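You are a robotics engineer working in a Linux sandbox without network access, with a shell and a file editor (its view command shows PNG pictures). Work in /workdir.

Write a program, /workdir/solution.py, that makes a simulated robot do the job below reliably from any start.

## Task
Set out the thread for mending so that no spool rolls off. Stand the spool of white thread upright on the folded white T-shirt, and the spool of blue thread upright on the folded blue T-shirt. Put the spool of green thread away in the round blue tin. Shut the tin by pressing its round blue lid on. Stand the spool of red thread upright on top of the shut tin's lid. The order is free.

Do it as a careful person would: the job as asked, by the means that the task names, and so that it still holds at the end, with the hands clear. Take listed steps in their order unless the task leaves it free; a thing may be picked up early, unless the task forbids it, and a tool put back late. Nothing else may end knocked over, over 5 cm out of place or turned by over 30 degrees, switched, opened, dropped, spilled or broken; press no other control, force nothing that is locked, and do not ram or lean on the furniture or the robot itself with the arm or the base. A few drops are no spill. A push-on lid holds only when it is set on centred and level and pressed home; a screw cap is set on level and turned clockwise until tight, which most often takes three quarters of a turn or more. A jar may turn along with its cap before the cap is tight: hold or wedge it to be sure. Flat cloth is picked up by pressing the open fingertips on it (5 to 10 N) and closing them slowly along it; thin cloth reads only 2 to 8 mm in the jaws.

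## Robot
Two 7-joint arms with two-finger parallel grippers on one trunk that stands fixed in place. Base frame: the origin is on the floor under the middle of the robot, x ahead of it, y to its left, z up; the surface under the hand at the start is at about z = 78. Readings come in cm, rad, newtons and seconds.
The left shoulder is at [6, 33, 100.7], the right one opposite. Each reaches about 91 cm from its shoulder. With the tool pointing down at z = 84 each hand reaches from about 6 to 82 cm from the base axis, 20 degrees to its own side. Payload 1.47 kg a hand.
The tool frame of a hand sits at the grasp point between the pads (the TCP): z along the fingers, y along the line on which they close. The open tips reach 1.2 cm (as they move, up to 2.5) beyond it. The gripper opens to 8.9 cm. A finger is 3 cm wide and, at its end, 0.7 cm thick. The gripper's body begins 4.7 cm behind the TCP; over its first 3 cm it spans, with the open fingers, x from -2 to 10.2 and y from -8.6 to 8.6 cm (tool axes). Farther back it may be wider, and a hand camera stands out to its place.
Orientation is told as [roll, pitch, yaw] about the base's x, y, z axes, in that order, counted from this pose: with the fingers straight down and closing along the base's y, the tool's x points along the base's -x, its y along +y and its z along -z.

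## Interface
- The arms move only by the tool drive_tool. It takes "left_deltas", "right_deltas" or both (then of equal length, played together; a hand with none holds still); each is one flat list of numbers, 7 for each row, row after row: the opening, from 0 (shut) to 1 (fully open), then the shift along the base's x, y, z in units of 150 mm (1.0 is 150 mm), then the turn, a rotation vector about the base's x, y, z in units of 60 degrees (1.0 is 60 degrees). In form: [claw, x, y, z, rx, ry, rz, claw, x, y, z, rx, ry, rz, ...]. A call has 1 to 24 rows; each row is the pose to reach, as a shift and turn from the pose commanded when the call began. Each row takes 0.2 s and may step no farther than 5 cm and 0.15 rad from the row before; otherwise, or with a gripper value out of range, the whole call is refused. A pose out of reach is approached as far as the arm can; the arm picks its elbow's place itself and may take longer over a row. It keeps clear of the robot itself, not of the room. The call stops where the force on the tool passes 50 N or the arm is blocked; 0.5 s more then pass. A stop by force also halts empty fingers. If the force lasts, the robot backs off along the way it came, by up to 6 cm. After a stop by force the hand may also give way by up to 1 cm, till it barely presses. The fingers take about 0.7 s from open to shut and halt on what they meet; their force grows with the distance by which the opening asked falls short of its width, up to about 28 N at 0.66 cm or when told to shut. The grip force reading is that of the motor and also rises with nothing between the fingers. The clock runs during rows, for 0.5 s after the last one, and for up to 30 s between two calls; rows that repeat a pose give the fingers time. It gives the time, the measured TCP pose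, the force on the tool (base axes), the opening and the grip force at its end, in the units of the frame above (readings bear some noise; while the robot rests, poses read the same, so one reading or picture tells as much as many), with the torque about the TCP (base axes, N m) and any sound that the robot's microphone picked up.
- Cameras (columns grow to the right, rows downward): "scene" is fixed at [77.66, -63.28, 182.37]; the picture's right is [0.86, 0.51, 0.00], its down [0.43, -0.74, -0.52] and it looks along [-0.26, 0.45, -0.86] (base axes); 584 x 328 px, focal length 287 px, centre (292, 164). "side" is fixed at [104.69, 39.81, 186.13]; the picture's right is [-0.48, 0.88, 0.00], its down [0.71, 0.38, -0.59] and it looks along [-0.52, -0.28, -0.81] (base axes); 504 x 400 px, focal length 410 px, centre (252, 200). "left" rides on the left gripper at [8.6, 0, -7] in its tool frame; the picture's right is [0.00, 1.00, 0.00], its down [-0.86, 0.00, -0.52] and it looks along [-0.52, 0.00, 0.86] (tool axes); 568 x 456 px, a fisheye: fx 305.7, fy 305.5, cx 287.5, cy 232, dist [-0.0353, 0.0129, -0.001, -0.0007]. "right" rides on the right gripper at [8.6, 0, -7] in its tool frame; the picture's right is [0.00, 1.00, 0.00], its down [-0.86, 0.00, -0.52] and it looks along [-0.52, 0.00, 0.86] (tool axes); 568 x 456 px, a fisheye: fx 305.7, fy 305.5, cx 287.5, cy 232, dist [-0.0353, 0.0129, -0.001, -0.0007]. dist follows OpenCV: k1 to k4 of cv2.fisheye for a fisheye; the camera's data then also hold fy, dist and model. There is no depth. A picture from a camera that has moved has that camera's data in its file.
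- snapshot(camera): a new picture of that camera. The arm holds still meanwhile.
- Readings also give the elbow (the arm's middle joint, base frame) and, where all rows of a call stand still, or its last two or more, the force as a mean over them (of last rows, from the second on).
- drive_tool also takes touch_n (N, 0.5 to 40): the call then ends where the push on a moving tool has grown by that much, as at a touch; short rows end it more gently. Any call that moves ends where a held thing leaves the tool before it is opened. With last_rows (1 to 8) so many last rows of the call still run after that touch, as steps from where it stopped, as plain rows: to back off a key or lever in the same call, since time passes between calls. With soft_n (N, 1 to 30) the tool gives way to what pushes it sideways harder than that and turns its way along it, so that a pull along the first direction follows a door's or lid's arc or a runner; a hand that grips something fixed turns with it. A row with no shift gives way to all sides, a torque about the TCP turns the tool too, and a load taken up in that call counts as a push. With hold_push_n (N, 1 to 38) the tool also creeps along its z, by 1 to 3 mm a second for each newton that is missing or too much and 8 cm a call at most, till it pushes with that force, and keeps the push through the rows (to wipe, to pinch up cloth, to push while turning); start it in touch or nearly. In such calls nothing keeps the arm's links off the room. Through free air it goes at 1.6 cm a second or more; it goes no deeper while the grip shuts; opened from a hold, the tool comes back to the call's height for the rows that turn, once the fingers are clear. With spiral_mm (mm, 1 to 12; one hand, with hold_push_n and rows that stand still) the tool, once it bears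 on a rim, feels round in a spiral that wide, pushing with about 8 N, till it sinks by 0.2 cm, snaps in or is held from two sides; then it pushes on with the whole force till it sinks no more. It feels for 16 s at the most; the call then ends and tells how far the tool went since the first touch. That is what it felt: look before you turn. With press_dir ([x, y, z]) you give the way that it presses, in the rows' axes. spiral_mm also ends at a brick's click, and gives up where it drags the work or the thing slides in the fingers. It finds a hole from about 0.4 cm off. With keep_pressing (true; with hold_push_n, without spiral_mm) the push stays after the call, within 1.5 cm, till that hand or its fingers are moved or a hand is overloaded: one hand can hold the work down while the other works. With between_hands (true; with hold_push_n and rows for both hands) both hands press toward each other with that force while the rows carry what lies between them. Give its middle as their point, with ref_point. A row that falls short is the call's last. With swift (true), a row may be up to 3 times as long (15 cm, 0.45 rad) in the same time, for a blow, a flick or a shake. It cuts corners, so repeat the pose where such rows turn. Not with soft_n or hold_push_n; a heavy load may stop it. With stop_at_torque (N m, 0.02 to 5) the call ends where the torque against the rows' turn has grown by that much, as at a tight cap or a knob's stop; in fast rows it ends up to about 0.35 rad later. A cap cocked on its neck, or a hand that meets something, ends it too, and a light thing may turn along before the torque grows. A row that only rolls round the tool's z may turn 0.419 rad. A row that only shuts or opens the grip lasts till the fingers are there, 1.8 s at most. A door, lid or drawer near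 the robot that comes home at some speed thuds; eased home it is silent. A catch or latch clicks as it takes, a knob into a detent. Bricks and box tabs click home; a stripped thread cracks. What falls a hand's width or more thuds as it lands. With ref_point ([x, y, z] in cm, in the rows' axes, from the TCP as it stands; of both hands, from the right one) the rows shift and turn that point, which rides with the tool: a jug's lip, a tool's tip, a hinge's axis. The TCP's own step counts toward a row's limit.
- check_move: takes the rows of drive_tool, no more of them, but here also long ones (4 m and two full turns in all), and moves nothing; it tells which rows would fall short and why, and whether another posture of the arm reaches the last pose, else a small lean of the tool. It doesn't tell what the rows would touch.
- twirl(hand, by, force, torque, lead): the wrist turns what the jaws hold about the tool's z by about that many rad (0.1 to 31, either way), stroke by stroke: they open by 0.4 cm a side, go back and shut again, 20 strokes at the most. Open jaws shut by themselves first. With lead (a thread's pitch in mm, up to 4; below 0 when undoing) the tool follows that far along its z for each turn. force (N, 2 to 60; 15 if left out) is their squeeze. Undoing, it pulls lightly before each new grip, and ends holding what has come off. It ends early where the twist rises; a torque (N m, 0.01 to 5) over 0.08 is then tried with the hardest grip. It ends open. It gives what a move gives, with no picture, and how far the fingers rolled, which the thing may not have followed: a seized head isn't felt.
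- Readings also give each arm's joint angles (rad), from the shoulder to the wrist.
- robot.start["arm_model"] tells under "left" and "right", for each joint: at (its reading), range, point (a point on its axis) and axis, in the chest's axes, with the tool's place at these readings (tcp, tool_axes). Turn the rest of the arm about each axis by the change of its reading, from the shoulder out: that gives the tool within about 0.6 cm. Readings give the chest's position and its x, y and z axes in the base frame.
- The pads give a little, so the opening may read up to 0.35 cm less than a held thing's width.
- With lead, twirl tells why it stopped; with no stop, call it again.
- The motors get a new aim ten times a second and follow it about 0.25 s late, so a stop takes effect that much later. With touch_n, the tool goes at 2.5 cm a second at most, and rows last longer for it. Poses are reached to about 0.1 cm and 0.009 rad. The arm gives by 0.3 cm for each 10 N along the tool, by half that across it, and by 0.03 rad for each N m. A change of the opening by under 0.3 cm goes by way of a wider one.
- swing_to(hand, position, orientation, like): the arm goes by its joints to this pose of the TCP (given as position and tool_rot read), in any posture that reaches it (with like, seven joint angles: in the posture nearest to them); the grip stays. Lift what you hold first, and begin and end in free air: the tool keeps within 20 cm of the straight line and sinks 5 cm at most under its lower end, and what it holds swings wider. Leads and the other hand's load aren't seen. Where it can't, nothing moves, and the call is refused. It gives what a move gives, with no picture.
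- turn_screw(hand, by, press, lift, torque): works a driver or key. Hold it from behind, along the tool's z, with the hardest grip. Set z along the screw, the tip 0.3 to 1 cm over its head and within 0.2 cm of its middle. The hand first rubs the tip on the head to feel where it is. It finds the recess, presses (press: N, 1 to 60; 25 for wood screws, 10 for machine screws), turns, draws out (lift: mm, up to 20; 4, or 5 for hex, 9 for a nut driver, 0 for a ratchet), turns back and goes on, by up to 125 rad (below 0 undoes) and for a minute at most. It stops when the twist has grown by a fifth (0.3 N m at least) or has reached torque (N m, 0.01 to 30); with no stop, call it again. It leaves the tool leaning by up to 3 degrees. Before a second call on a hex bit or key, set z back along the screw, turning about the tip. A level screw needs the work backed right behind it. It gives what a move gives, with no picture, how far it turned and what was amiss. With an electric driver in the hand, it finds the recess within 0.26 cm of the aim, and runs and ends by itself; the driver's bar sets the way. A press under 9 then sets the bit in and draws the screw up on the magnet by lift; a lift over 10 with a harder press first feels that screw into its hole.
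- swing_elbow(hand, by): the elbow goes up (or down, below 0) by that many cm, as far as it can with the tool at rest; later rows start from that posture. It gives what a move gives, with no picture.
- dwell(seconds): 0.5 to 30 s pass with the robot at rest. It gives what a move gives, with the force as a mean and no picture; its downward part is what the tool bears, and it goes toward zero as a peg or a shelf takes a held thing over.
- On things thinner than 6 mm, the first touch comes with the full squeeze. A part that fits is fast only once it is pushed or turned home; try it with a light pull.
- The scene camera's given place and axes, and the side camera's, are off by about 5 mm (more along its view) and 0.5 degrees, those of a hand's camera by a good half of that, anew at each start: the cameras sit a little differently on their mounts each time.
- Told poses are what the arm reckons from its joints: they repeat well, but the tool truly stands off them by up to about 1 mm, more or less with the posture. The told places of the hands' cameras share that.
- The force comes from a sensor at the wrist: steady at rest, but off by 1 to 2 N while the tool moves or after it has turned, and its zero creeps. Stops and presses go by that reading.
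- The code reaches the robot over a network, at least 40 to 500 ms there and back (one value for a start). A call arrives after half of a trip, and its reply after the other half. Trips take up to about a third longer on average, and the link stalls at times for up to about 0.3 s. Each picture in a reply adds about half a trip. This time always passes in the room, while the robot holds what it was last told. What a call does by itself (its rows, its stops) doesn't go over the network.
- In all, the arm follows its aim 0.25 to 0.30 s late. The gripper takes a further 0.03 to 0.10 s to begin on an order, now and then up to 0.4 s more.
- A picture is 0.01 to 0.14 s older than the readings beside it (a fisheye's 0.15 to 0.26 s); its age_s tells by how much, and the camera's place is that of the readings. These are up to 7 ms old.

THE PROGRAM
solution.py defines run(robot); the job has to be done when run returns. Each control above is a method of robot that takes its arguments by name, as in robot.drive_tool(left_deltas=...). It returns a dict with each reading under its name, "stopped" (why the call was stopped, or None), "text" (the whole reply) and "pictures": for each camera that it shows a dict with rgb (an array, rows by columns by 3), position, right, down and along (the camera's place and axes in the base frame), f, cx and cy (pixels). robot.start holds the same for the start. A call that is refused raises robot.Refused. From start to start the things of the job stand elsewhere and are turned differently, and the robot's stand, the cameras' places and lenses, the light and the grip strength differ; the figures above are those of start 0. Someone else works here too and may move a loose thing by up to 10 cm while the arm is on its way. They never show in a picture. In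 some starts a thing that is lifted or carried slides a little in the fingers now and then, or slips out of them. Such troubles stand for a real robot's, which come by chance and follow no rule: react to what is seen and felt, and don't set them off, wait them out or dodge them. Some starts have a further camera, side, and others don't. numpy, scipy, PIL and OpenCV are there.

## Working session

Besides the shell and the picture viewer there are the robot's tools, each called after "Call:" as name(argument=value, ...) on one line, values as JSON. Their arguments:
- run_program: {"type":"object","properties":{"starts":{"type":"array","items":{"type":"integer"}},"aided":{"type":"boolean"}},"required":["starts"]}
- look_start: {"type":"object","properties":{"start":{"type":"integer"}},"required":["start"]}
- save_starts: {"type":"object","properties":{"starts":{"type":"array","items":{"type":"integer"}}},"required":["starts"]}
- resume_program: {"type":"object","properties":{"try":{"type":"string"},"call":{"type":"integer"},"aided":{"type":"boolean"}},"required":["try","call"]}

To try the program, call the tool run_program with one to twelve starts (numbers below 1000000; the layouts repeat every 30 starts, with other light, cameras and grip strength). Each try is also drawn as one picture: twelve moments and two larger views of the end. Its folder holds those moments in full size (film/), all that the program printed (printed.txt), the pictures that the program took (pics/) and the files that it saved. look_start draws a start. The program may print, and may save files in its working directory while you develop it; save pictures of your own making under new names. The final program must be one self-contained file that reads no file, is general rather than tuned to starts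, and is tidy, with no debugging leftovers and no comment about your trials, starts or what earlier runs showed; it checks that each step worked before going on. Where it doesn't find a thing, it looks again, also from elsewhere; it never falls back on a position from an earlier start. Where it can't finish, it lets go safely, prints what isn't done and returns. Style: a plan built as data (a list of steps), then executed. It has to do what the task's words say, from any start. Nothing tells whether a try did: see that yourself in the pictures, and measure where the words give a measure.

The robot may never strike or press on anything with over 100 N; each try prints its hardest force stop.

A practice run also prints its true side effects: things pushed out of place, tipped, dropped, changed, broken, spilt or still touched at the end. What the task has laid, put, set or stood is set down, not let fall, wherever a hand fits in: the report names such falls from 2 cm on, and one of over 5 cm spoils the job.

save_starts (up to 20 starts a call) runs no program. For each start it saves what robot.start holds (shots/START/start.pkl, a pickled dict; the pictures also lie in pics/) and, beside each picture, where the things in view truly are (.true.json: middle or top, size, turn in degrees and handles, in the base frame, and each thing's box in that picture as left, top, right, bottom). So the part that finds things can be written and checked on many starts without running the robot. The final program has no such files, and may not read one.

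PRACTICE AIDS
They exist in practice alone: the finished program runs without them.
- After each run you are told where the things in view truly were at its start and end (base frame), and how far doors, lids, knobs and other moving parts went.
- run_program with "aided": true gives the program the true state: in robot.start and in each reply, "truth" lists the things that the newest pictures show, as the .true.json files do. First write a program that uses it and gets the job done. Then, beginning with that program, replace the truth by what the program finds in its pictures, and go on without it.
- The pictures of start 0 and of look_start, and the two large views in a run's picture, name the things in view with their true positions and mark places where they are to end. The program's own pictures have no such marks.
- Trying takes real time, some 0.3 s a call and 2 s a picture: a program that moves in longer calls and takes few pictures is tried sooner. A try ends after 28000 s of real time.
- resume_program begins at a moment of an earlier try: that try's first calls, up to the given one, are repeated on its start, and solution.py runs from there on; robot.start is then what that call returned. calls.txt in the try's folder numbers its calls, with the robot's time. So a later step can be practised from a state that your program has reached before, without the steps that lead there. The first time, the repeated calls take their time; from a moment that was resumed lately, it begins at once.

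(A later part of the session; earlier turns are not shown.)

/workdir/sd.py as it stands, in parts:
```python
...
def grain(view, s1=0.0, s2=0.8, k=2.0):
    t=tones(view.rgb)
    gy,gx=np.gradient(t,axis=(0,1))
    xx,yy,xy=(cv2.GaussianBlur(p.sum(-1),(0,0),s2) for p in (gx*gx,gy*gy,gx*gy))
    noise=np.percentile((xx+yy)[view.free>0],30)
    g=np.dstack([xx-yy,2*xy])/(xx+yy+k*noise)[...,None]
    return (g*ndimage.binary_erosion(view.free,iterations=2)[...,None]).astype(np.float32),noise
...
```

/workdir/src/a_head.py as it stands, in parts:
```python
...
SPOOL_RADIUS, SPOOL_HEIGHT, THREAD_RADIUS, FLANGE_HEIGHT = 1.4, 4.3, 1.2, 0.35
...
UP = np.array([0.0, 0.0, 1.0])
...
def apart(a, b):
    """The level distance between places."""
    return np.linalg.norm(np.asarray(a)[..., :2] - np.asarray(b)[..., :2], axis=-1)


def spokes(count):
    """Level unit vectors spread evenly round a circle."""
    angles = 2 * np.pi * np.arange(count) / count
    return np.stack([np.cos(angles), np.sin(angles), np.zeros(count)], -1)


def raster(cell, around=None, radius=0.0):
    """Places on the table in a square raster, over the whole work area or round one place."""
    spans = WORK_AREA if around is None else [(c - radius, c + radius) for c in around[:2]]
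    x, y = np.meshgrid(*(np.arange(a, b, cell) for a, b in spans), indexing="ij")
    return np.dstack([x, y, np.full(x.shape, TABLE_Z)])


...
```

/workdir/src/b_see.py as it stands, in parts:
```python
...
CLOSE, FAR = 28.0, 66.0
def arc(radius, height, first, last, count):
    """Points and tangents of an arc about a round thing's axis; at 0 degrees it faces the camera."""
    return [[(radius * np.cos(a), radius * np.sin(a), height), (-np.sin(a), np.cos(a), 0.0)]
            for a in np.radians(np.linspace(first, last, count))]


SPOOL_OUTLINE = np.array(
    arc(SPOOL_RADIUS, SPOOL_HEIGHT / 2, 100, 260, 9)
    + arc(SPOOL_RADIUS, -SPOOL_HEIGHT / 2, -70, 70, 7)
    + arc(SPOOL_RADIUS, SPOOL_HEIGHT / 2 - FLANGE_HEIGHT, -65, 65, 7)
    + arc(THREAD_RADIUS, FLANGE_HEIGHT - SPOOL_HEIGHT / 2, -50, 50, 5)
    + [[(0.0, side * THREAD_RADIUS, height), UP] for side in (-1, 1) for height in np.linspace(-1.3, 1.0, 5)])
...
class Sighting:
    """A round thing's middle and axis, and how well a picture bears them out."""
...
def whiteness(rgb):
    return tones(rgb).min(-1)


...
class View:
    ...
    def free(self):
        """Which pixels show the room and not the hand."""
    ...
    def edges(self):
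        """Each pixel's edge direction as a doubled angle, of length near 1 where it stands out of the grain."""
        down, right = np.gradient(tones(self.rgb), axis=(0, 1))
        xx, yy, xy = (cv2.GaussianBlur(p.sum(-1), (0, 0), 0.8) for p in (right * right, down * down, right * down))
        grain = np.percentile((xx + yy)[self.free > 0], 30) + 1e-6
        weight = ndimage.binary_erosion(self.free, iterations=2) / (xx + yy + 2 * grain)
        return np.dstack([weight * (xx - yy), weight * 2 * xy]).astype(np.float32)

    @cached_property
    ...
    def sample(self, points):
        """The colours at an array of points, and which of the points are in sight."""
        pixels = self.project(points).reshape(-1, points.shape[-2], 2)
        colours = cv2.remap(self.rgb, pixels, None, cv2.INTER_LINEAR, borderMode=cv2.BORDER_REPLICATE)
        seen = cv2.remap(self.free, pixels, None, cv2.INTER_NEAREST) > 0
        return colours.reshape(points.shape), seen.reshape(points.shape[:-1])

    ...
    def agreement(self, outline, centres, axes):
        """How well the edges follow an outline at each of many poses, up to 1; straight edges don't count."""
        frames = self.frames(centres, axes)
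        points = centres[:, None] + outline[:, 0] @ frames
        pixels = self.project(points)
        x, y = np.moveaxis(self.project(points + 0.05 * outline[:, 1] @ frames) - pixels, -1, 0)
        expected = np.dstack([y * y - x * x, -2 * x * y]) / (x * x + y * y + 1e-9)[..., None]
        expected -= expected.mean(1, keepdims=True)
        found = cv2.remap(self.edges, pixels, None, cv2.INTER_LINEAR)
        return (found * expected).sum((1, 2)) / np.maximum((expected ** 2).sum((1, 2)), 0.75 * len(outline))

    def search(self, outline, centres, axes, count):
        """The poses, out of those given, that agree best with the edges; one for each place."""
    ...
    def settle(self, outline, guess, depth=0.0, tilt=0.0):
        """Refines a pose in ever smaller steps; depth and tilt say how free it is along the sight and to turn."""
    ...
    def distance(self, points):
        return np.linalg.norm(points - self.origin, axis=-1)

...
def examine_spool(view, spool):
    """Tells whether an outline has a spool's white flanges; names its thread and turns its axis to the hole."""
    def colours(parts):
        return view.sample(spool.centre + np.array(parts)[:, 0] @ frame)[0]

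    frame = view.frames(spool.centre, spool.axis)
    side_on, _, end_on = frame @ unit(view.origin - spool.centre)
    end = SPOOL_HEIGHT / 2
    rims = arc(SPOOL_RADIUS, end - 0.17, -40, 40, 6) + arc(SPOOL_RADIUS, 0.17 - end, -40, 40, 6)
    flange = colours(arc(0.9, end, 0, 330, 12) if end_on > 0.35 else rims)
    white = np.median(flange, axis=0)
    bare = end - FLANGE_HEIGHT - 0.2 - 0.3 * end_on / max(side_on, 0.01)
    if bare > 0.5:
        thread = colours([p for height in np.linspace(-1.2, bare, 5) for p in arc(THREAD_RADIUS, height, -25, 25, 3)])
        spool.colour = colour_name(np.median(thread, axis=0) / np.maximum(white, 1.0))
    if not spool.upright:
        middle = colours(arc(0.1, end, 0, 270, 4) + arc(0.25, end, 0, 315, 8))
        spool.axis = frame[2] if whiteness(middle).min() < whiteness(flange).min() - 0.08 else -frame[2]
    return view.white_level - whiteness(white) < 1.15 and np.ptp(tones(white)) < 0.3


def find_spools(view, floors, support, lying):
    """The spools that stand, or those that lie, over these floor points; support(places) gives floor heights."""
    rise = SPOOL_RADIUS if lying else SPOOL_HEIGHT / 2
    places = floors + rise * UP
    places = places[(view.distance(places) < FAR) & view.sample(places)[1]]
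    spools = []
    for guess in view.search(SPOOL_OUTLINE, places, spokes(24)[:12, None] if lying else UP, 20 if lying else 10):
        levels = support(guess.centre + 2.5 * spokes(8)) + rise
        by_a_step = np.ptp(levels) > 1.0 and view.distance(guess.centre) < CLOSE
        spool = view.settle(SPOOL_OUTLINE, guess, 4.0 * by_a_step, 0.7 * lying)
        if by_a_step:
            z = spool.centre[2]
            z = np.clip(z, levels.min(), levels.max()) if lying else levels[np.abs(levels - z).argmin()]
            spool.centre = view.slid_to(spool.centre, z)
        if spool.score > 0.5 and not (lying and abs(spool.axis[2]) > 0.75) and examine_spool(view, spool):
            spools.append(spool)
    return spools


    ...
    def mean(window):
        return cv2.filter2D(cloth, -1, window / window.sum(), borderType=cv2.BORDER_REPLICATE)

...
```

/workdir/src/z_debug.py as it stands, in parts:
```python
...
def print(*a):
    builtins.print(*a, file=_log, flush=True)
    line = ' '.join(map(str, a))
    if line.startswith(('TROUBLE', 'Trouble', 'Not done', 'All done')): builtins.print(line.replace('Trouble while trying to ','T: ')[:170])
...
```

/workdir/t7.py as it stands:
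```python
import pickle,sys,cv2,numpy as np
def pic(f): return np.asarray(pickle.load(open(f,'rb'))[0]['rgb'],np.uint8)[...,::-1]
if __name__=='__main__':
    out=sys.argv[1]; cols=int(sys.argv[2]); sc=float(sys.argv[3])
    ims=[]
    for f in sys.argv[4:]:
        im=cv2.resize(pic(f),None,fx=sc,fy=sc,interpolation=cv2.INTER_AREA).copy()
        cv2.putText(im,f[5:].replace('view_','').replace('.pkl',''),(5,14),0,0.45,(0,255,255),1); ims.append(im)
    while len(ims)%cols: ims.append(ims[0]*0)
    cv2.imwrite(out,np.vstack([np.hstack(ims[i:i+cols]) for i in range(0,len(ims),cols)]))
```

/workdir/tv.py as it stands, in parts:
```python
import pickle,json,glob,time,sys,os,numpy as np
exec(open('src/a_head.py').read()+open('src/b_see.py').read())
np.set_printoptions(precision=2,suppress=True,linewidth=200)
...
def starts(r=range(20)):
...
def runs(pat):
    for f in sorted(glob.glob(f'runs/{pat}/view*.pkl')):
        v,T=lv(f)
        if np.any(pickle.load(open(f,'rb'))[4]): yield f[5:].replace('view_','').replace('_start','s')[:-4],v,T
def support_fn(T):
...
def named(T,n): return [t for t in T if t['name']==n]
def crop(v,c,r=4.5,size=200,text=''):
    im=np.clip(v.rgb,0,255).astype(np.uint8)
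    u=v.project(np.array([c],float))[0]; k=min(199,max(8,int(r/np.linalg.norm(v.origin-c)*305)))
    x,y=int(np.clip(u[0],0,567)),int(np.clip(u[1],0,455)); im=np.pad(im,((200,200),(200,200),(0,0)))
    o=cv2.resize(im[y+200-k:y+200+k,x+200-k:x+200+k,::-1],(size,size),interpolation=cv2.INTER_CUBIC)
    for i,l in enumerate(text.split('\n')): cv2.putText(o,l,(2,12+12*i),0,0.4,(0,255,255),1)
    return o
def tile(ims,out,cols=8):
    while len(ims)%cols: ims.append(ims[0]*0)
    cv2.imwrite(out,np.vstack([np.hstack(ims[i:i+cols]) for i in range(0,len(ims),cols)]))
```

```bash
cd /workdir && cat > lg.sh <<'E'
#!/bin/bash
# brief log: decisions and truth
grep -v -e '^  #' -e note_shirts $1/log.txt | sed -e 's/np.float64//g; s/np.True_/T/; s/array//g; s/ unnamed $//' | cut -c1-${2:-170}
E
chmod +x lg.sh; ./lg.sh runs/010_start0 | sed -n 25,130p
```

```text
note_spools 0.1s blue[ 44.15 -17.19  80.15]0.85
    TRUE spool[44.2, -17.2, 80.2]/0
    TRUE spool[44.2, -17.1, 84.6]/0
    TRUE spool[48.9, -38.9, 85.2]/0
    TRUE spool[48.9, -38.9, 82.2]/0
note_spools 0.1s blue[ 48.79 -38.95  82.15]0.88
note_tin 0.5s [55.69 12.03 86.5 ]
note_lid 1.5s [55.63 -9.32 79.65]0.88
note_spools 0.5s blue[ 48.95 -39.03  82.15]0.76 green[38.72  7.49 80.15]0.81 red[38.08 -2.43 80.15]0.81
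choose_move 0.5s ('left', ([38.72,  7.49, 80.95]), (0.65), 0.0, 6.0, T, ([55.69, 12.03, 78.4 ]), True)
note_spools 0.1s green[38.69  7.65 80.15]0.84 red[37.91 -2.37 80.15]0.84
note_spools 0.1s green[38.68  7.58 80.15]0.80 red[37.97 -2.36 80.15]0.79
    TRUE spool[38.8, 7.5, 80.2]/0
    TRUE spool[38.8, 7.5, 86.7]/0
    TRUE spool[55.8, 12.0, 91.6]/1
note_tin 0.3s [55.9  12.51 86.5 ]
    TRUE spool[56.0, 12.6, 84.1]/0
    TRUE spool[56.1, 12.5, 80.6]/0
    TRUE spool[56.1, 12.5, 80.5]/0
note_spools 0.1s green[55.95 12.51 80.55]0.87
note_tin 0.5s [55.61 12.04 86.5 ]
note_lid 1.4s [55.61 -9.38 79.65]0.87
note_spools 0.4s blue[ 48.85 -39.03  82.15]0.76 green[56.1  12.58 80.55]0.78 red[38.03 -2.48 80.15]0.81
note_tin 0.3s [55.9  12.51 86.5 ]
note_spools 0.0s green[56.01 12.51 80.55]0.85
note_lid 0.2s [55.93 -9.52 79.65]0.66
note_lid 0.2s [55.82 -9.52 79.65]0.60
    TRUE lid[56.0, -9.4, 88.2]/0
    TRUE lid[56.1, 12.6, 89.8]/0
    TRUE tin[56.1, 12.5, 82.2]/0 lid[56.1, 12.5, 86.9]/0
    TRUE spool[56.2, 12.5, 80.5]/0 tin[56.2, 12.5, 82.2]/0 lid[56.2, 12.5, 86.8]/0
note_lid 1.3s [56.21 12.5  86.75]0.83
note_spools 0.5s blue[ 48.84 -39.04  82.15]0.78 red[38.06 -2.45 80.15]0.82
choose_move 0.6s ('left', ([38.06, -2.45, 80.95]), (0.65), 0.0, 6.0, T, ([59.91, 12.5 , 86.95]), True)
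note_spools 0.1s red[37.96 -2.36 80.15]0.86
note_spools 0.1s red[37.95 -2.36 80.15]0.83
    TRUE spool[38.1, -2.4, 80.2]/0
    TRUE spool[38.1, -2.4, 83.1]/1
    TRUE spool[60.1, 12.5, 93.7]/0
note_lid 0.3s [56.11 12.47 86.75]0.51
    TRUE spool[60.0, 12.5, 92.6]/0
    TRUE spool[60.0, 12.6, 89.1]/1
    TRUE spool[60.1, 12.5, 89.1]/0
note_spools 0.1s red[59.93 12.51 89.1 ]0.88
note_lid 1.4s [56.24 12.6  86.75]0.82
note_spools 0.6s blue[ 48.69 -38.93  82.15]0.77 red[59.98 12.41 89.1 ]0.78
note_spools 0.7s 
note_lid 1.7s [56.26 12.54 86.75]0.81
note_spools 4.8s blue[ 48.88 -39.03  82.15]0.76 red[59.96 12.51 89.1 ]0.79
note_spools 0.7s white[51.07 46.9  82.15]0.57
choose_move 0.4s ('left', ([51.07, 46.9 , 82.95]), (0.65), 0.0, 6.0, T, ([51., 47., 80.]), True)
note_spools 0.7s white[51.   46.93 82.15]0.57
note_spools 0.5s white[50.88 46.6  82.15]0.64
    TRUE spool[51.1, 46.9, 82.2]/0
    TRUE spool[51.1, 46.9, 82.1]/0
note_spools 0.6s white[51.13 46.91 82.15]0.56
note_lid 1.6s [56.23 12.53 86.75]0.83
note_spools 0.6s blue[ 48.86 -39.11  82.15]0.77 red[59.96 12.44 89.1 ]0.80
note_spools 0.7s 
note_lid 1.3s [56.25 12.53 86.75]0.82
note_spools 3.8s blue[ 48.72 -38.92  82.15]0.77 red[59.94 12.44 89.1 ]0.80
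note_spools 0.6s 
note_spools 0.6s 
note_spools 0.6s white[50.86 46.82 82.15]0.61
choose_move 0.4s ('left', ([50.86, 46.82, 82.95]), (0.65), 0.0, 6.0, T, ([51., 47., 80.]), True)
note_spools 0.5s white[51.14 46.84 82.15]0.64
note_spools 0.5s white[50.99 46.6  82.15]0.68
    TRUE spool[51.2, 46.9, 82.2]/0
note_spools 0.5s white[51.18 46.84 82.15]0.57
note_lid 1.4s [56.26 12.61 86.75]0.82
note_spools 0.5s blue[ 48.76 -39.03  82.15]0.77 red[59.94 12.5  89.1 ]0.79
note_spools 0.5s 
note_lid 1.4s [56.2  12.6  86.75]0.82
note_spools 4.4s blue[ 48.82 -38.99  82.15]0.76 red[59.98 12.47 89.1 ]0.80
note_spools 0.6s white[51.19 46.85 82.15]0.53
choose_move 0.4s ('left', ([51.19, 46.85, 82.95]), (0.65), 0.0, 6.0, T, ([51., 47., 80.]), True)
note_spools 0.6s 
note_spools 0.7s white[51.06 46.68 82.15]0.54
choose_move 0.4s ('left', ([51.06, 46.68, 82.95]), (0.65), 0.0, 6.0, T, ([51., 47., 80.]), True)
note_spools 0.6s white[51.17 46.83 82.15]0.66
note_spools 0.1s white[51.04 46.69 82.15]0.74
    TRUE spool[51.2, 46.8, 82.2]/1
    TRUE spool[51.2, 46.9, 82.1]/1
note_spools 0.5s white[51.26 46.85 82.15]0.54
note_lid 1.9s [56.23 12.57 86.75]0.83
note_spools 0.6s blue[ 48.84 -39.01  82.15]0.78 red[60.   12.49 89.1 ]0.79
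note_spools 0.7s white[51.18 46.62 82.15]0.52
note_lid 1.7s [56.23 12.55 86.75]0.82
note_spools 0.6s blue[ 48.88 -39.04  82.15]0.78 white[51.52 46.85 82.15]0.54 red[59.91 12.42 89.1 ]0.80
All done.
```

```bash
cd /workdir && cat > ts7.py <<'E'
exec(open('tv.py').read())
ims=[]
for name,v,T in runs(sys.argv[1]):
    for t in named(T,'thread spool'):
        c=np.array(t['centre'])
        if c[1]>30 and abs(c[2]-82.15)<0.2 and v.distance(c)<float(sys.argv[2]) and v.sample(c[None,None])[1].all() and np.linalg.norm(v.tcp-c)>2.5:
            s=v.settle(SPOOL_OUTLINE,Sighting(c,UP,0))
            ims.append(crop(v,c,r=5,size=180,text='%s\nd%.0f %.2f'%(name,v.distance(c),s.score)))
print(len(ims)); tile(ims[:48],'v/ww.png',8)
E
python3 ts7.py '010_*' 40
```

```text
26
```

View /workdir/v/ww.png

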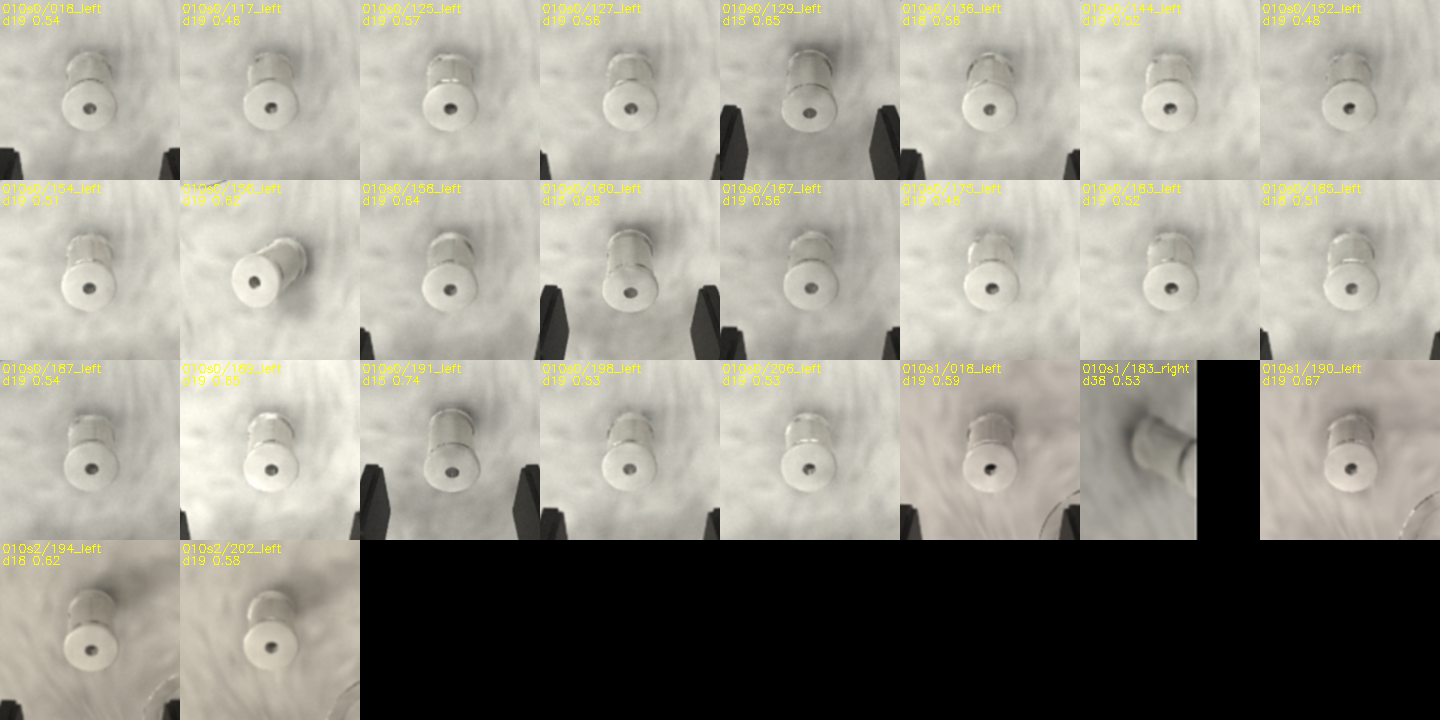

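```bash
cd /workdir && cat > ts8.py <<'E'
exec(open('tv.py').read())
import itertools
base=SPOOL_OUTLINE.copy()
data=[]
for name,v,T in itertools.chain(starts(range(0,20,4)),runs('010_*')):
    data.append((name,v,T))
data=data[::2] if len(data)>120 else data
print(len(data))
for label,extra in [('base',[]),('hole.33x12',arc(0.33,SPOOL_HEIGHT/2,0,330,12)),('hole.38x12',arc(0.38,SPOOL_HEIGHT/2,0,330,12))]:
    SPOOL_OUTLINE=np.concatenate([base,np.array(extra).reshape(-1,2,3)])
    tr={}; fa=[]; t0=time.time()
    for name,v,T in data:
        sup=support_fn(T); fl=raster(0.4); fl[...,2]=sup(fl)
        S=named(T,'thread spool')
        pl=fl+SPOOL_HEIGHT/2*UP; pl=pl[(v.distance(pl)<FAR)&v.sample(pl)[1]]
        found=[v.settle(SPOOL_OUTLINE,g) for g in v.search(SPOOL_OUTLINE,pl,UP,10)]
        for t in S:
            c=np.array(t['centre'])
            if t.get('tilt',0)>5 or abs(sup(c)+2.15-c[2])>0.4 or np.linalg.norm(v.tcp-c)<2.5 or v.distance(c)>FAR or not v.sample(c+spokes(8)[None]*2.5)[1].all(): continue
            m=[f for f in found if apart(f.centre,c)<1.2]
            k=('ww' if c[1]>30 and c[2]>82 else 'tin' if abs(c[2]-80.55)<0.1 else 'col','close' if v.distance(c)<30 else 'far')
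            tr.setdefault(k,[]).append(max([f.score for f in m],default=0))
        for f in found:
            if all(apart(f.centre,t['centre'])>3 for t in S) and examine_spool(v,f): fa.append((round(float(f.score),2),name,f.centre,f.colour))
    print(label,time.time()-t0)
    for k in sorted(tr): print('  ',k,len(tr[k]),np.percentile(tr[k],[0,5,25,50,100]))
    print('  false',sorted(fa,key=lambda x:-x[0])[:5])
E
python3 ts8.py
```

```text
97
base 34.5976288318634
   ('col', 'close') 46 [0.42 0.45 0.84 0.86 0.91]
   ('col', 'far') 86 [0.73 0.74 0.77 0.79 0.9 ]
   ('tin', 'close') 9 [0.   0.12 0.34 0.35 0.85]
   ('tin', 'far') 7 [0.32 0.33 0.55 0.74 0.77]
   ('ww', 'close') 13 [0.46 0.47 0.51 0.56 0.68]
   ('ww', 'far') 11 [0.   0.   0.   0.   0.54]
  false [(0.59, '010s0/171_left', array([69.51,  9.48, 80.15]), 'red'), (0.59, '010s1/162_right', array([ 30.04, -21.62,  80.15]), None), (0.58, '010s1/003_left', array([66.53, 26.44, 80.15]), 'white'), (0.58, '010s1/041_left', array([66.59, 26.45, 80.15]), 'white'), (0.58, '010s1/062_left', array([66.45, 26.4 , 80.15]), 'white')]
hole.33x12 25.123230934143066
   ('col', 'close') 46 [0.52 0.55 0.82 0.85 0.89]
   ('col', 'far') 86 [0.63 0.66 0.69 0.71 0.85]
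   ('tin', 'close') 9 [0.   0.14 0.37 0.39 0.84]
   ('tin', 'far') 7 [0.37 0.38 0.51 0.62 0.69]
   ('ww', 'close') 13 [0.55 0.55 0.6  0.63 0.73]
   ('ww', 'far') 11 [0.   0.   0.16 0.35 0.52]
  false [(0.49, '010s0/171_left', array([69.51,  9.47, 80.15]), 'red'), (0.48, '010s1/041_left', array([66.3 , 26.51, 80.15]), 'white'), (0.48, '010s1/062_left', array([66.2 , 26.45, 80.15]), 'white'), (0.47, 'shot4l', array([66.27, 26.15, 80.15]), 'white'), (0.47, '010s0/148_left', array([69.59,  9.39, 80.15]), 'red')]
hole.38x12 26.406882762908936
   ('col', 'close') 46 [0.52 0.55 0.83 0.85 0.89]
   ('col', 'far') 86 [0.65 0.68 0.7  0.72 0.86]
   ('tin', 'close') 9 [0.   0.15 0.39 0.4  0.84]
   ('tin', 'far') 7 [0.38 0.39 0.52 0.64 0.71]
   ('ww', 'close') 13 [0.56 0.56 0.6  0.64 0.74]
   ('ww', 'far') 11 [0.   0.   0.17 0.36 0.53]
  false [(0.49, '010s0/171_left', array([69.51,  9.48, 80.15]), 'red'), (0.49, '010s1/041_left', array([66.31, 26.51, 80.15]), 'white'), (0.48, 'shot4l', array([66.28, 26.13, 80.15]), 'white'), (0.48, '010s1/062_left', array([66.18, 26.46, 80.15]), 'white'), (0.47, '010s0/148_left', array([69.6 ,  9.38, 80.15]), 'red')]
```

```bash
cd /workdir && python3 - <<'E'
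p='src/b_see.py'; s=open(p).read()
s=s.replace('''        """Each pixel's edge direction as a doubled angle, of length near 1 where it stands out of the grain."""''',
'''        """Each pixel's edge direction (a doubled angle, of length near 1 if clear of the grain) and whether it's free."""''')
s=s.replace('''        weight = ndimage.binary_erosion(self.free, iterations=2) / (xx + yy + 2 * grain)
        return np.dstack([weight * (xx - yy), weight * 2 * xy]).astype(np.float32)
''','''        free = ndimage.binary_erosion(self.free, iterations=2)
        weight = free / (xx + yy + 2 * grain)
        return np.dstack([weight * (xx - yy), weight * 2 * xy, free]).astype(np.float32)
''')
s=s.replace('''        expected -= expected.mean(1, keepdims=True)
        found = cv2.remap(self.edges, pixels, None, cv2.INTER_LINEAR)
''','''        found, seen = np.split(cv2.remap(self.edges, pixels, None, cv2.INTER_LINEAR), [2], axis=-1)
        expected = seen * (expected - (seen * expected).sum(1, keepdims=True) / (seen.sum(1, keepdims=True) + 1e-6))
''')
s=s.replace('''    if not spool.upright:
        middle = colours(arc(0.1, end, 0, 270, 4) + arc(0.25, end, 0, 315, 8))
        spool.axis = frame[2] if whiteness(middle).min() < whiteness(flange).min() - 0.08 else -frame[2]
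''','''    middle = colours(arc(0.1, end, 0, 270, 4) + arc(0.25, end, 0, 315, 8))
    shows_hole = whiteness(middle).min() < whiteness(flange).min() - 0.08
    spool.score += 0.2 * (shows_hole and end_on > 0.35)
    if not spool.upright:
        spool.axis = frame[2] if shows_hole else -frame[2]
''')
s=s.replace('''    """Tells whether an outline has a spool's white flanges; names its thread and turns its axis to the hole."""''',
'''    """Tells whether an outline has a spool's white flanges, and names its thread.

    The hole in the top flange adds to the score; the axis of a lying spool is turned to point to that end.
    """''')
s=s.replace("if spool.score > 0.5 and not","if spool.score > 0.38 and not")
open(p,'w').write(s)
E
cat > ts8.py <<'E'
exec(open('tv.py').read())
import itertools
data=list(itertools.chain(starts(range(0,20,2)),*[runs(p) for p in sys.argv[2:]]))[::int(sys.argv[1])]
print(len(data))
tr={}; fa=[]; t0=time.time(); low=[]
for name,v,T in data:
    sup=support_fn(T); fl=raster(0.4); fl[...,2]=sup(fl)
    S=named(T,'thread spool')
    found=find_spools(v,fl,sup,False)
    for t in S:
        c=np.array(t['centre'])
        if t.get('tilt',0)>5 or abs(sup(c)+2.15-c[2])>0.4 or np.linalg.norm(v.tcp-c)<2.5 or v.distance(c)>FAR or not v.sample(c+spokes(8)[None]*2.5)[1].all(): continue
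        m=[f for f in found if apart(f.centre,c)<1.2]
        k=('ww' if c[1]>30 and c[2]>82 else 'tin' if abs(c[2]-80.55)<0.1 else 'col','close' if v.distance(c)<30 else 'far')
        sc=max([f.score for f in m],default=0); tr.setdefault(k,[]).append(sc)
        if sc<0.7 and k!=('ww','far'): low.append(crop(v,c,5,160,'%s\n%s %.2f'%(name,k,sc)))
    for f in found:
        if all(apart(f.centre,t['centre'])>3 for t in S): fa.append((round(float(f.score),2),name,f.centre,f.colour,v))
for k in sorted(tr): print('  ',k,len(tr[k]),np.percentile(tr[k],[0,5,25,50,100]))
fa.sort(key=lambda x:-x[0])
for f in fa[:16]: print(f[:4])
tile(low[:24]+[crop(f[4],f[2],5,160,'FALSE %.2f %s'%(f[0],f[3])) for f in fa[:16]],'v/low.png',8)
E
python3 ts8.py 1 '010_*'
```

```text
203
   ('col', 'close') 95 [0.62 0.65 1.03 1.06 1.11]
   ('col', 'far') 210 [0.77 0.94 0.97 1.   1.15]
   ('tin', 'close') 19 [0.   0.   0.   0.   1.07]
   ('tin', 'far') 14 [0.   0.   0.19 0.85 0.98]
   ('ww', 'close') 25 [0.66 0.67 0.72 0.77 0.95]
   ('ww', 'far') 22 [0.   0.   0.   0.   0.74]
(0.97, '010s0/171_left', array([69.51,  9.45, 80.15]), 'red')
(0.94, '010s0/140_left', array([69.64,  9.4 , 80.15]), 'red')
(0.94, '010s0/148_left', array([69.57,  9.39, 80.15]), 'red')
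(0.94, '010s0/179_left', array([69.59,  9.38, 80.15]), 'red')
(0.87, '010s1/186_left', array([62.7 ,  9.04, 80.15]), 'red')
(0.85, '010s1/194_left', array([62.57,  9.02, 80.15]), 'red')
(0.75, '010s0/202_left', array([69.57,  9.41, 80.15]), 'red')
(0.74, '010s0/113_left', array([69.58,  9.59, 80.15]), 'red')
(0.74, '010s0/121_left', array([69.53,  9.5 , 80.15]), 'red')
(0.72, '010s0/210_left', array([69.51,  9.7 , 80.15]), 'red')
(0.67, '010s0/121_left', array([69.07,  9.6 , 80.15]), 'red')
(0.65, '010s1/018_left', array([66.59, 22.31, 80.15]), 'red')
(0.65, '010s2/132_left', array([51.3 , 11.25, 80.55]), 'white')
(0.62, '010s0/140_left', array([69.05,  9.54, 80.15]), 'red')
(0.59, 'shot16r', array([49.55, -4.68, 81.95]), None)
(0.59, '010s1/162_right', array([ 30.04, -21.62,  80.15]), None)
```

View /workdir/v/low.png

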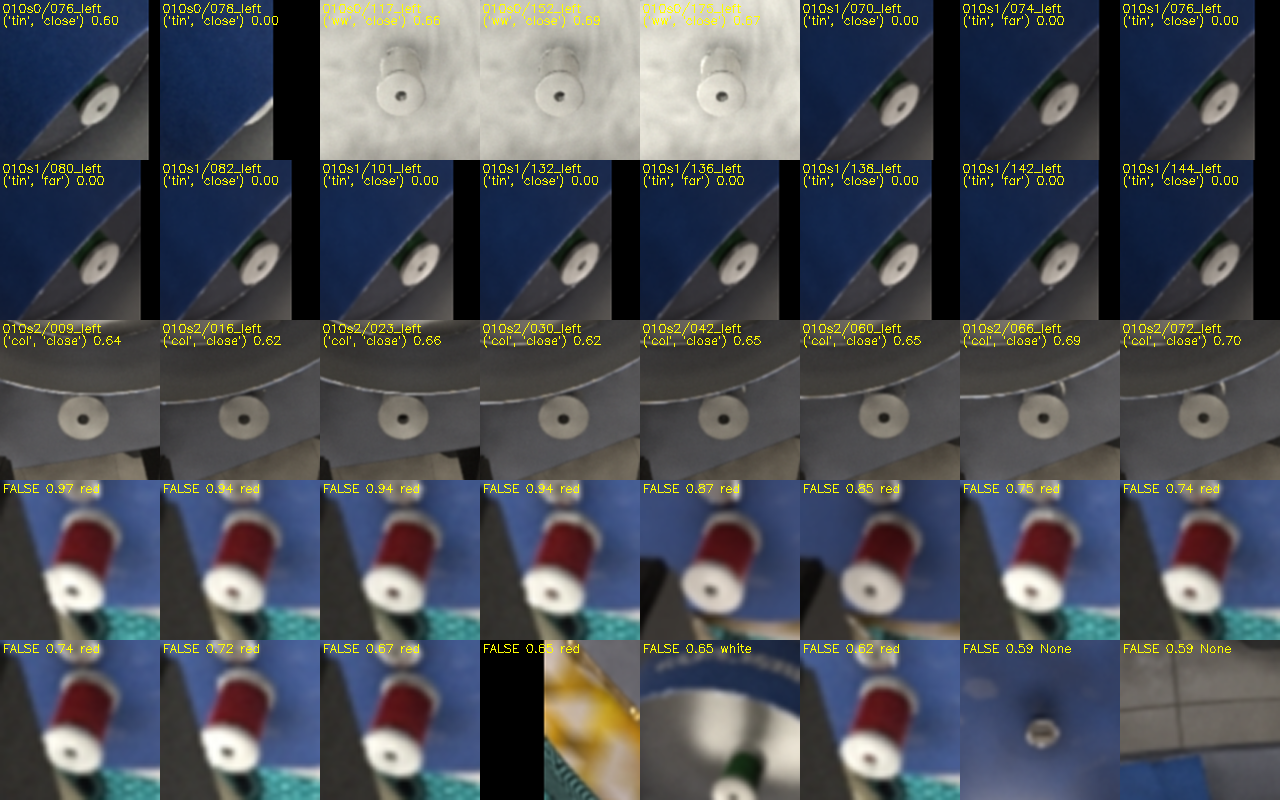

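```bash
cd /workdir && grep -n 'left the tool' runs/010_start1/log.txt | head -3; awk '/#7[0-9] |#8[0-9] |#9[0-9] |#1[0-5][0-9] /{f=1} /#156 /{f=0} f' runs/010_start1/log.txt | grep -v -e note_shirts -e snapshot | sed -e 's/np.float64//g; s/np.True_/T/; s/array//g; s/ unnamed $//; s/stopped in row//' | cut -c1-175 | sed -n 8,120p
```

```text
142:  #87 l t177.9 n9 [50.99, -9.53, 88.45] [-0.007, 0.002, 0.229] F [-0.1, 0.1, 1.0] w 0.0 q2,7 0.635 -2.351 ['stopped in row 7 (left hand): the held thing left the tool; the commanded pose is now the measured one']
144:Trouble while trying to press the lid on the tin: the left hand didn't arrive (stopped in row 7 (left hand): the held thing left the tool; the commanded pose is now the measured one)
  #77 l t163.0 n8 [50.94, -9.44, 85.39] [0.002, -0.002, 0.222] F [0.0, 0.2, 0.0] w 5.15 q2,7 0.679 -2.377 
note_lid 0.2s [50.48 -9.75 80.17][-0.01 -0.09  1.  ]0.61
  #79 l t166.2 n9 [50.39, -10.01, 88.92] [0.002, -0.002, 0.222] F [0.0, -0.1, 0.0] w 5.15 q2,7 0.634 -2.344 
note_lid 0.3s [50.94 -9.54 79.65]0.71
  #81 l t168.3 n3 [50.95, -9.53, 88.38] [-0.004, 0.002, 0.22] F [0.0, -0.2, 0.2] w 5.15 q2,7 0.639 -2.363 
note_lid 0.2s [50.94 -9.53 79.65]0.71
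  #83 l t171.1 n7 [50.93, -9.59, 85.4] [-0.004, 0.002, 0.22] F [0.2, 0.2, -0.2] w 5.15 q2,7 0.672 -2.37 
note_lid 0.2s [50.97 -9.53 79.65]0.65
  #85 l t174.1 n8 [51.06, -9.5, 82.42] [0.007, -0.004, 0.229] F [0.0, -0.1, -0.2] w 5.15 q2,7 0.724 -2.379 
  #86 l t175.6 n2 [51.05, -9.49, 82.43] [0.007, -0.004, 0.229] F [-0.6, 0.2, 1.0] w 2.04 q2,7 0.724 -2.379 
  #87 l t177.9 n9 [50.99, -9.53, 88.45] [-0.007, 0.002, 0.229] F [-0.1, 0.1, 1.0] w 0.0 q2,7 0.635 -2.351 [' 7 (left hand): the held thing left the tool; the commanded pose is
    TRUE lid[50.9, -9.5, 79.7]/0
Trouble while trying to press the lid on the tin: the left hand didn't arrive ( 7 (left hand): the held thing left the tool; the commanded pose is now the measured one)
  #88 l t179.5 n2 [50.95, -9.49, 88.33] [-0.005, 0.001, 0.229] F [-0.1, 0.1, 0.0] w 4.79 q2,7 0.637 -2.351 
  #89 l t181.2 n5 [50.97, -9.49, 91.29] [-0.005, 0.001, 0.229] F [-0.2, -0.1, -0.1] w 4.79 q2,7 0.606 -2.335 
  #90 l t183.0 n5 [50.95, -9.57, 97.03] [0.003, 0.005, 0.229] F [-0.1, 0.0, 0.0] w 4.79 q2,7 0.579 -2.307 
  #91 l t186.2 n12 [36.05, 24.12, 112.94] [0.002, -0.002, 0.1] F [0.1, 0.1, -0.1] w 8.85 q2,7 -0.654 -2.393 
  #92 r t188.6 n8 [35.95, -23.93, 113.03] [0.002, 0.002, -0.101] F [0.2, -2.0, -0.5] w 8.88 q2,7 -0.572 -2.538 
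note_tin 0.5s [50.93 12.37 86.5 ]
note_lid 1.4s [51.05 -9.51 79.65]0.90
note_spools 0.5s blue[ 46.05 -37.95  82.15]0.79 green[51.64 12.98 80.55]0.74 red[ 37.41 -17.35  80.15]0.90
  #95 r t194.4 n8 [29.99, -44.11, 109.92] [-0.003, 0.0, -0.794] F [0.2, 0.4, -0.3] w 8.88 q2,7 -0.873 -2.297 
  #96 l t198.6 n16 [50.93, 12.39, 93.1] [0.0, 0.0, 0.218] F [-0.1, -0.2, 0.2] w 5.24 q2,7 0.168 -2.597 
  #97 l t199.9 n3 [50.95, 12.35, 92.52] [0.0, -0.002, 0.218] F [-0.2, 0.0, 0.1] w 5.24 q2,7 0.176 -2.604 
note_tin 0.4s [50.92 12.52 86.5 ]
note_spools 0.1s green[50.97 12.51 80.55]0.84
  #99 l t203.7 n10 [50.97, -9.5, 94.15] [0.002, 0.002, 0.223] F [0.3, 0.0, 0.0] w 5.24 q2,7 0.621 -2.37 
  #100 l t207.1 n13 [51.09, -9.56, 88.48] [0.002, 0.002, 0.223] F [0.1, -0.1, 0.1] w 5.24 q2,7 0.665 -2.388 
note_lid 0.2s [50.85 -9.45 79.65]0.72
  #102 l t210.1 n8 [50.88, -9.4, 85.39] [-0.007, -0.002, 0.223] F [0.0, -0.1, 0.0] w 5.24 q2,7 0.691 -2.412 
note_lid 0.2s [50.81 -9.5  79.65]0.62
  #104 l t212.9 n7 [50.79, -9.5, 82.4] [0.002, 0.002, 0.224] F [0.0, -0.1, -0.1] w 5.24 q2,7 0.733 -2.417 
  #105 l t214.5 n2 [50.78, -9.5, 82.41] [0.0, 0.002, 0.224] F [-0.3, 0.2, -0.1] w 2.07 q2,7 0.733 -2.416 
  #106 l t217.2 n9 [50.77, -9.51, 90.96] [0.0, 0.0, 0.224] F [0.2, 0.0, -1.5] w 2.07 q2,7 0.634 -2.375 
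    TRUE lid[50.9, -9.5, 88.3]/0
  #107 l t221.2 n16 [50.86, 12.52, 92.47] [0.0, 0.0, 0.224] F [-0.2, -0.1, -1.3] w 2.07 q2,7 0.173 -2.597 
    TRUE lid[50.9, 12.6, 89.4]/2
    TRUE lid[51.0, 12.6, 89.4]/2
  #109 l t222.8 n2 [50.98, 12.1, 92.5] [0.002, 0.0, 0.224] F [0.0, -0.1, -1.4] w 2.07 q2,7 0.183 -2.595 
    TRUE lid[51.1, 12.2, 89.4]/3
  #110 l t225.7 n16 [51.0, 12.09, 90.56] [-0.002, 0.0, 0.215] F [0.1, 0.3, 0.7] w 2.07 q2,7 0.211 -2.625 [' 11 (left hand): the force on the tool changed by as much as was ask
    TRUE lid[51.1, 12.2, 87.5]/5
  #111 l t227.7 n6 [51.04, 12.0, 90.56] [-0.005, -0.003, 0.215] F [-3.6, 2.5, 14.6] w 2.07 q2,7 0.211 -2.625 
    TRUE lid[51.1, 12.1, 87.5]/5
  #112 l t229.6 n6 [51.18, 11.98, 90.27] [-0.007, -0.005, 0.216] F [-6.3, 3.6, 26.6] w 2.07 q2,7 0.22 -2.63 
    TRUE spool[51.1, 12.5, 80.5]/0 tin[51.1, 12.5, 82.2]/0 lid[51.2, 12.1, 87.5]/5
  #113 l t231.4 n5 [51.18, 11.97, 90.26] [0.0, -0.007, 0.217] F [0.1, 1.0, 11.8] w 2.07 q2,7 0.22 -2.621 
  #114 l t232.6 n2 [50.91, 12.1, 90.28] [0.011, 0.0, 0.217] F [0.0, 0.1, -1.1] w 2.07 q2,7 0.216 -2.615 
    TRUE spool[50.9, 12.5, 80.5]/0 tin[50.9, 12.5, 82.2]/0 lid[50.9, 12.2, 87.5]/5
Trouble while trying to press the lid on the tin: the left hand didn't arrive (it fell short)
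  #115 l t234.1 n3 [50.86, 12.13, 92.58] [-0.002, 0.003, 0.217] F [0.1, 0.0, -0.9] w 2.07 q2,7 0.171 -2.597 
    TRUE lid[50.9, 12.2, 89.9]/4
  #116 l t237.9 n15 [50.84, -9.56, 92.44] [-0.002, -0.004, 0.218] F [0.1, 0.1, -1.0] w 2.07 q2,7 0.614 -2.363 
    TRUE lid[50.9, -9.4, 89.7]/4
  #117 l t241.7 n15 [50.83, -9.45, 85.9] [0.0, -0.001, 0.227] F [0.0, 0.0, -1.2] w 2.07 q2,7 0.672 -2.375 
    TRUE lid[50.9, -9.4, 83.2]/4
  #118 l t245.6 n20 [50.83, -9.51, 82.75] [-0.005, -0.001, 0.223] F [-0.1, 0.2, -1.3] w 2.07 q2,7 0.716 -2.403 [' 16 (left hand): the force on the tool changed by as much as w
    TRUE lid[50.9, -9.5, 80.1]/1
  #119 l t247.0 n2 [50.85, -9.52, 82.77] [0.001, 0.002, 0.223] F [-0.1, 0.2, 0.0] w 4.68 q2,7 0.721 -2.4 
  #120 l t248.8 n5 [50.87, -9.48, 85.79] [0.001, 0.002, 0.223] F [-0.2, -0.2, 0.1] w 4.68 q2,7 0.677 -2.381 
  #121 l t251.3 n9 [50.83, -9.55, 97.06] [0.001, 0.002, 0.223] F [-0.2, 0.0, 0.2] w 4.68 q2,7 0.588 -2.335 
  #122 l t254.5 n12 [35.96, 24.0, 112.89] [-0.002, 0.002, 0.098] F [0.3, 0.1, 0.0] w 8.88 q2,7 -0.674 -2.367 
  #123 r t256.9 n8 [36.0, -23.96, 112.98] [-0.005, -0.002, -0.098] F [-0.1, -2.4, -0.9] w 8.88 q2,7 -0.572 -2.539 
note_tin 0.6s [51.05 12.32 86.5 ]
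note_lid 1.6s [51.03 -9.52 79.65]0.89
note_spools 0.6s blue[ 45.92 -37.89  82.15]0.78 green[51.46 12.98 80.55]0.77 red[ 37.36 -17.34  80.15]0.89
  #126 r t263.3 n8 [29.96, -44.1, 110.05] [0.009, 0.005, -0.803] F [-0.1, 0.4, -0.1] w 8.88 q2,7 -0.878 -2.292 
  #127 l t267.6 n16 [51.08, 12.34, 93.07] [0.0, -0.003, 0.218] F [-0.3, -0.2, 0.1] w 5.15 q2,7 0.185 -2.613 
  #128 l t269.0 n3 [51.05, 12.29, 92.57] [0.0, -0.003, 0.22] F [0.0, 0.0, 0.0] w 5.15 q2,7 0.19 -2.616 
note_tin 0.4s [50.84 12.46 86.5 ]
note_spools 0.1s green[50.9  12.45 80.55]0.86
  #130 l t272.8 n10 [50.97, -9.47, 94.1] [-0.002, 0.003, 0.223] F [0.1, -0.1, -0.2] w 5.15 q2,7 0.641 -2.398 
  #131 l t276.2 n13 [51.06, -9.53, 88.45] [-0.002, 0.003, 0.223] F [0.1, -0.1, 0.2] w 5.15 q2,7 0.686 -2.417 
note_lid 0.3s [50.86 -9.56 79.65]0.73
  #133 l t279.2 n8 [50.89, -9.59, 85.35] [0.002, 0.0, 0.218] F [0.0, -0.1, 0.1] w 5.15 q2,7 0.724 -2.44 
note_lid 0.2s [50.41 -9.7  80.08][-0.02 -0.07  1.  ]0.65
  #135 l t282.4 n9 [50.34, -9.9, 88.89] [0.0, 0.0, 0.218] F [-0.1, 0.1, 0.0] w 5.15 q2,7 0.672 -2.407 
note_lid 0.2s [50.85 -9.56 79.65]0.73
  #137 l t284.5 n3 [50.86, -9.54, 88.37] [0.002, 0.0, 0.218] F [-0.1, 0.1, 0.0] w 5.15 q2,7 0.682 -2.419 
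note_lid 0.3s [50.87 -9.56 79.65]0.69
  #139 l t287.3 n7 [50.83, -9.54, 85.38] [0.002, 0.0, 0.218] F [0.0, 0.0, 0.3] w 5.15 q2,7 0.723 -2.44 
note_lid 0.3s [50.47 -9.86 80.12][-0.01 -0.1   1.  ]0.66
  #141 l t290.5 n9 [50.49, -10.2, 88.94] [0.0, -0.002, 0.227] F [-0.1, 0.0, -0.2] w 5.15 q2,7 0.682 -2.398 
note_lid 0.3s [50.84 -9.55 79.65]0.72
  #143 l t292.6 n3 [50.78, -9.48, 88.33] [0.0, -0.002, 0.216] F [-0.3, -0.2, 0.1] w 5.15 q2,7 0.677 -2.421 
note_lid 0.3s [50.84 -9.56 79.65]0.68
  #145 l t295.4 n7 [50.9, -9.62, 85.44] [0.0, 0.005, 0.221] F [0.1, 0.2, 0.0] w 5.15 q2,7 0.717 -2.428 
note_lid 0.2s [50.83 -9.57 79.65]0.67
  #147 l t298.4 n8 [50.78, -9.54, 82.37] [-0.005, -0.005, 0.221] F [0.2, -0.1, -0.1] w 5.15 q2,7 0.754 -2.452 
  #148 l t300.0 n2 [50.78, -9.55, 82.38] [-0.005, -0.005, 0.221] F [0.1, -0.1, -0.1] w 2.07 q2,7 0.752 -2.452 
  #149 l t302.7 n9 [50.76, -9.47, 90.99] [0.002, -0.003, 0.222] F [0.0, -0.1, -1.6] w 2.07 q2,7 0.654 -2.403 
    TRUE lid[50.8, -9.4, 88.3]/0
  #150 l t306.7 n16 [50.84, 12.45, 92.4] [0.002, -0.003, 0.222] F [0.0, -0.2, -1.0] w 2.07 q2,7 0.185 -2.611 
    TRUE lid[50.9, 12.5, 89.5]/3
  #152 l t308.3 n2 [50.83, 12.08, 92.44] [0.0, 0.005, 0.222] F [0.3, -0.1, -1.4] w 2.07 q2,7 0.197 -2.618 
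    TRUE lid[50.9, 12.2, 89.5]/3
  #153 l t311.4 n16 [50.88, 12.09, 90.3] [-0.002, 0.005, 0.222] F [-0.1, 0.3, -0.2] w 2.07 q2,7 0.241 -2.655 [' 12 (left hand): the force on the tool changed by as much as was
    TRUE tin[50.9, 12.4, 82.2]/0 lid[50.9, 12.2, 87.4]/4
  #154 l t313.4 n6 [50.96, 11.99, 89.61] [-0.007, -0.002, 0.213] F [-4.2, 3.2, 15.9] w 2.07 q2,7 0.253 -2.672 ['heard: snap']
    TRUE spool[51.1, 12.1, 80.5]/0 tin[51.0, 12.0, 82.2]/0 lid[51.0, 12.0, 86.8]/0
  #155 l t315.8 n2 [50.95, 11.98, 89.61] [-0.007, -0.002, 0.213] F [0.0, -0.1, -0.2] w 4.79 q2,7 0.25 -2.669 
    TRUE spool[51.1, 12.0, 80.5]/0
  #157 l t318.8 n2 [50.9, 11.96, 92.62] [0.004, -0.007, 0.213] F [-0.1, 0.1, -0.3] w 4.79 q2,7 0.194 -2.613 
  #158 l t320.4 n4 [50.97, 11.99, 96.96] [-0.002, -0.002, 0.215] F [-0.1, 0.1, -0.4] w 4.79 q2,7 0.133 -2.576 
  #159 l t322.8 n8 [35.98, 24.01, 113.05] [-0.002, -0.007, 0.107] F [-0.3, 0.0, -0.4] w 8.88 q2,7 -0.693 -2.334 
  #160 r t325.2 n8 [36.04, -23.94, 113.0] [0.0, -0.002, -0.098] F [-0.5, -2.6, -0.4] w 8.88 q2,7 -0.572 -2.541 
note_lid 1.5s [51.06 11.91 86.75]0.82
note_spools 0.5s blue[ 46.07 -38.04  82.15]0.78 red[ 37.36 -17.39  80.15]0.90
choose_move 0.7s ('right', ([ 37.36, -17.39,  80.95]), (1.83), 0.0, 6.0, T, ([54.76, 11.91, 86.95]), True)
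  #163 l t331.3 n8 [29.95, 44.06, 110.01] [-0.002, 0.003, 0.798] F [-0.3, -0.2, 0.0] w 8.88 q2,7 -1.038 -2.063 
  #164 r t334.9 n13 [37.36, -17.38, 89.46] [-0.002, 0.005, -1.367] F [-0.1, 2.0, -0.1] w 5.99 q2,7 -0.307 -1.281 
note_spools 0.1s red[ 37.13 -17.29  80.15]0.90
  #166 r t338.0 n9 [37.11, -17.35, 85.55] [0.0, -0.004, -1.366] F [0.1, -0.3, 0.4] w 5.99 q2,7 -0.229 -1.274 
```

```bash
cd /workdir && ls runs/010_start1/view_1[05][18]* runs/010_start0/view_08* ; python3 t7.py v/m.png 3 0.9 runs/010_start1/view_108_left.pkl runs/010_start1/view_151_left.pkl runs/010_start0/view_082_left.pkl runs/010_start1/view_140_left.pkl runs/010_start1/view_138_left.pkl runs/010_start1/view_129_left.pkl
```

```text
runs/010_start0/view_083_left.pkl
runs/010_start1/view_101_left.pkl
runs/010_start1/view_108_left.pkl
runs/010_start1/view_151_left.pklTraceback (most recent call last):
  File "/workdir/t7.py", line 7, in <module>
    im=cv2.resize(pic(f),None,fx=sc,fy=sc,interpolation=cv2.INTER_AREA).copy()
                  ~~~^^^
  File "/workdir/t7.py", line 2, in pic
    def pic(f): return np.asarray(pickle.load(open(f,'rb'))[0]['rgb'],np.uint8)[...,::-1]
                                              ~~~~^^^^^^^^
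FileNotFoundError: [Errno 2] No such file or directory: 'runs/010_start0/view_082_left.pkl'
```

View /workdir/v/m.png

```text
The path /workdir/v/m.png does not exist. Please provide a valid path.
```

```bash
cd /workdir && python3 t7.py v/m.png 3 0.9 runs/010_start1/view_108_left.pkl runs/010_start1/view_151_left.pkl runs/010_start0/view_083_left.pkl runs/010_start1/view_140_left.pkl runs/010_start1/view_138_left.pkl runs/010_start1/view_129_left.pkl
```

```text
(no output)
```

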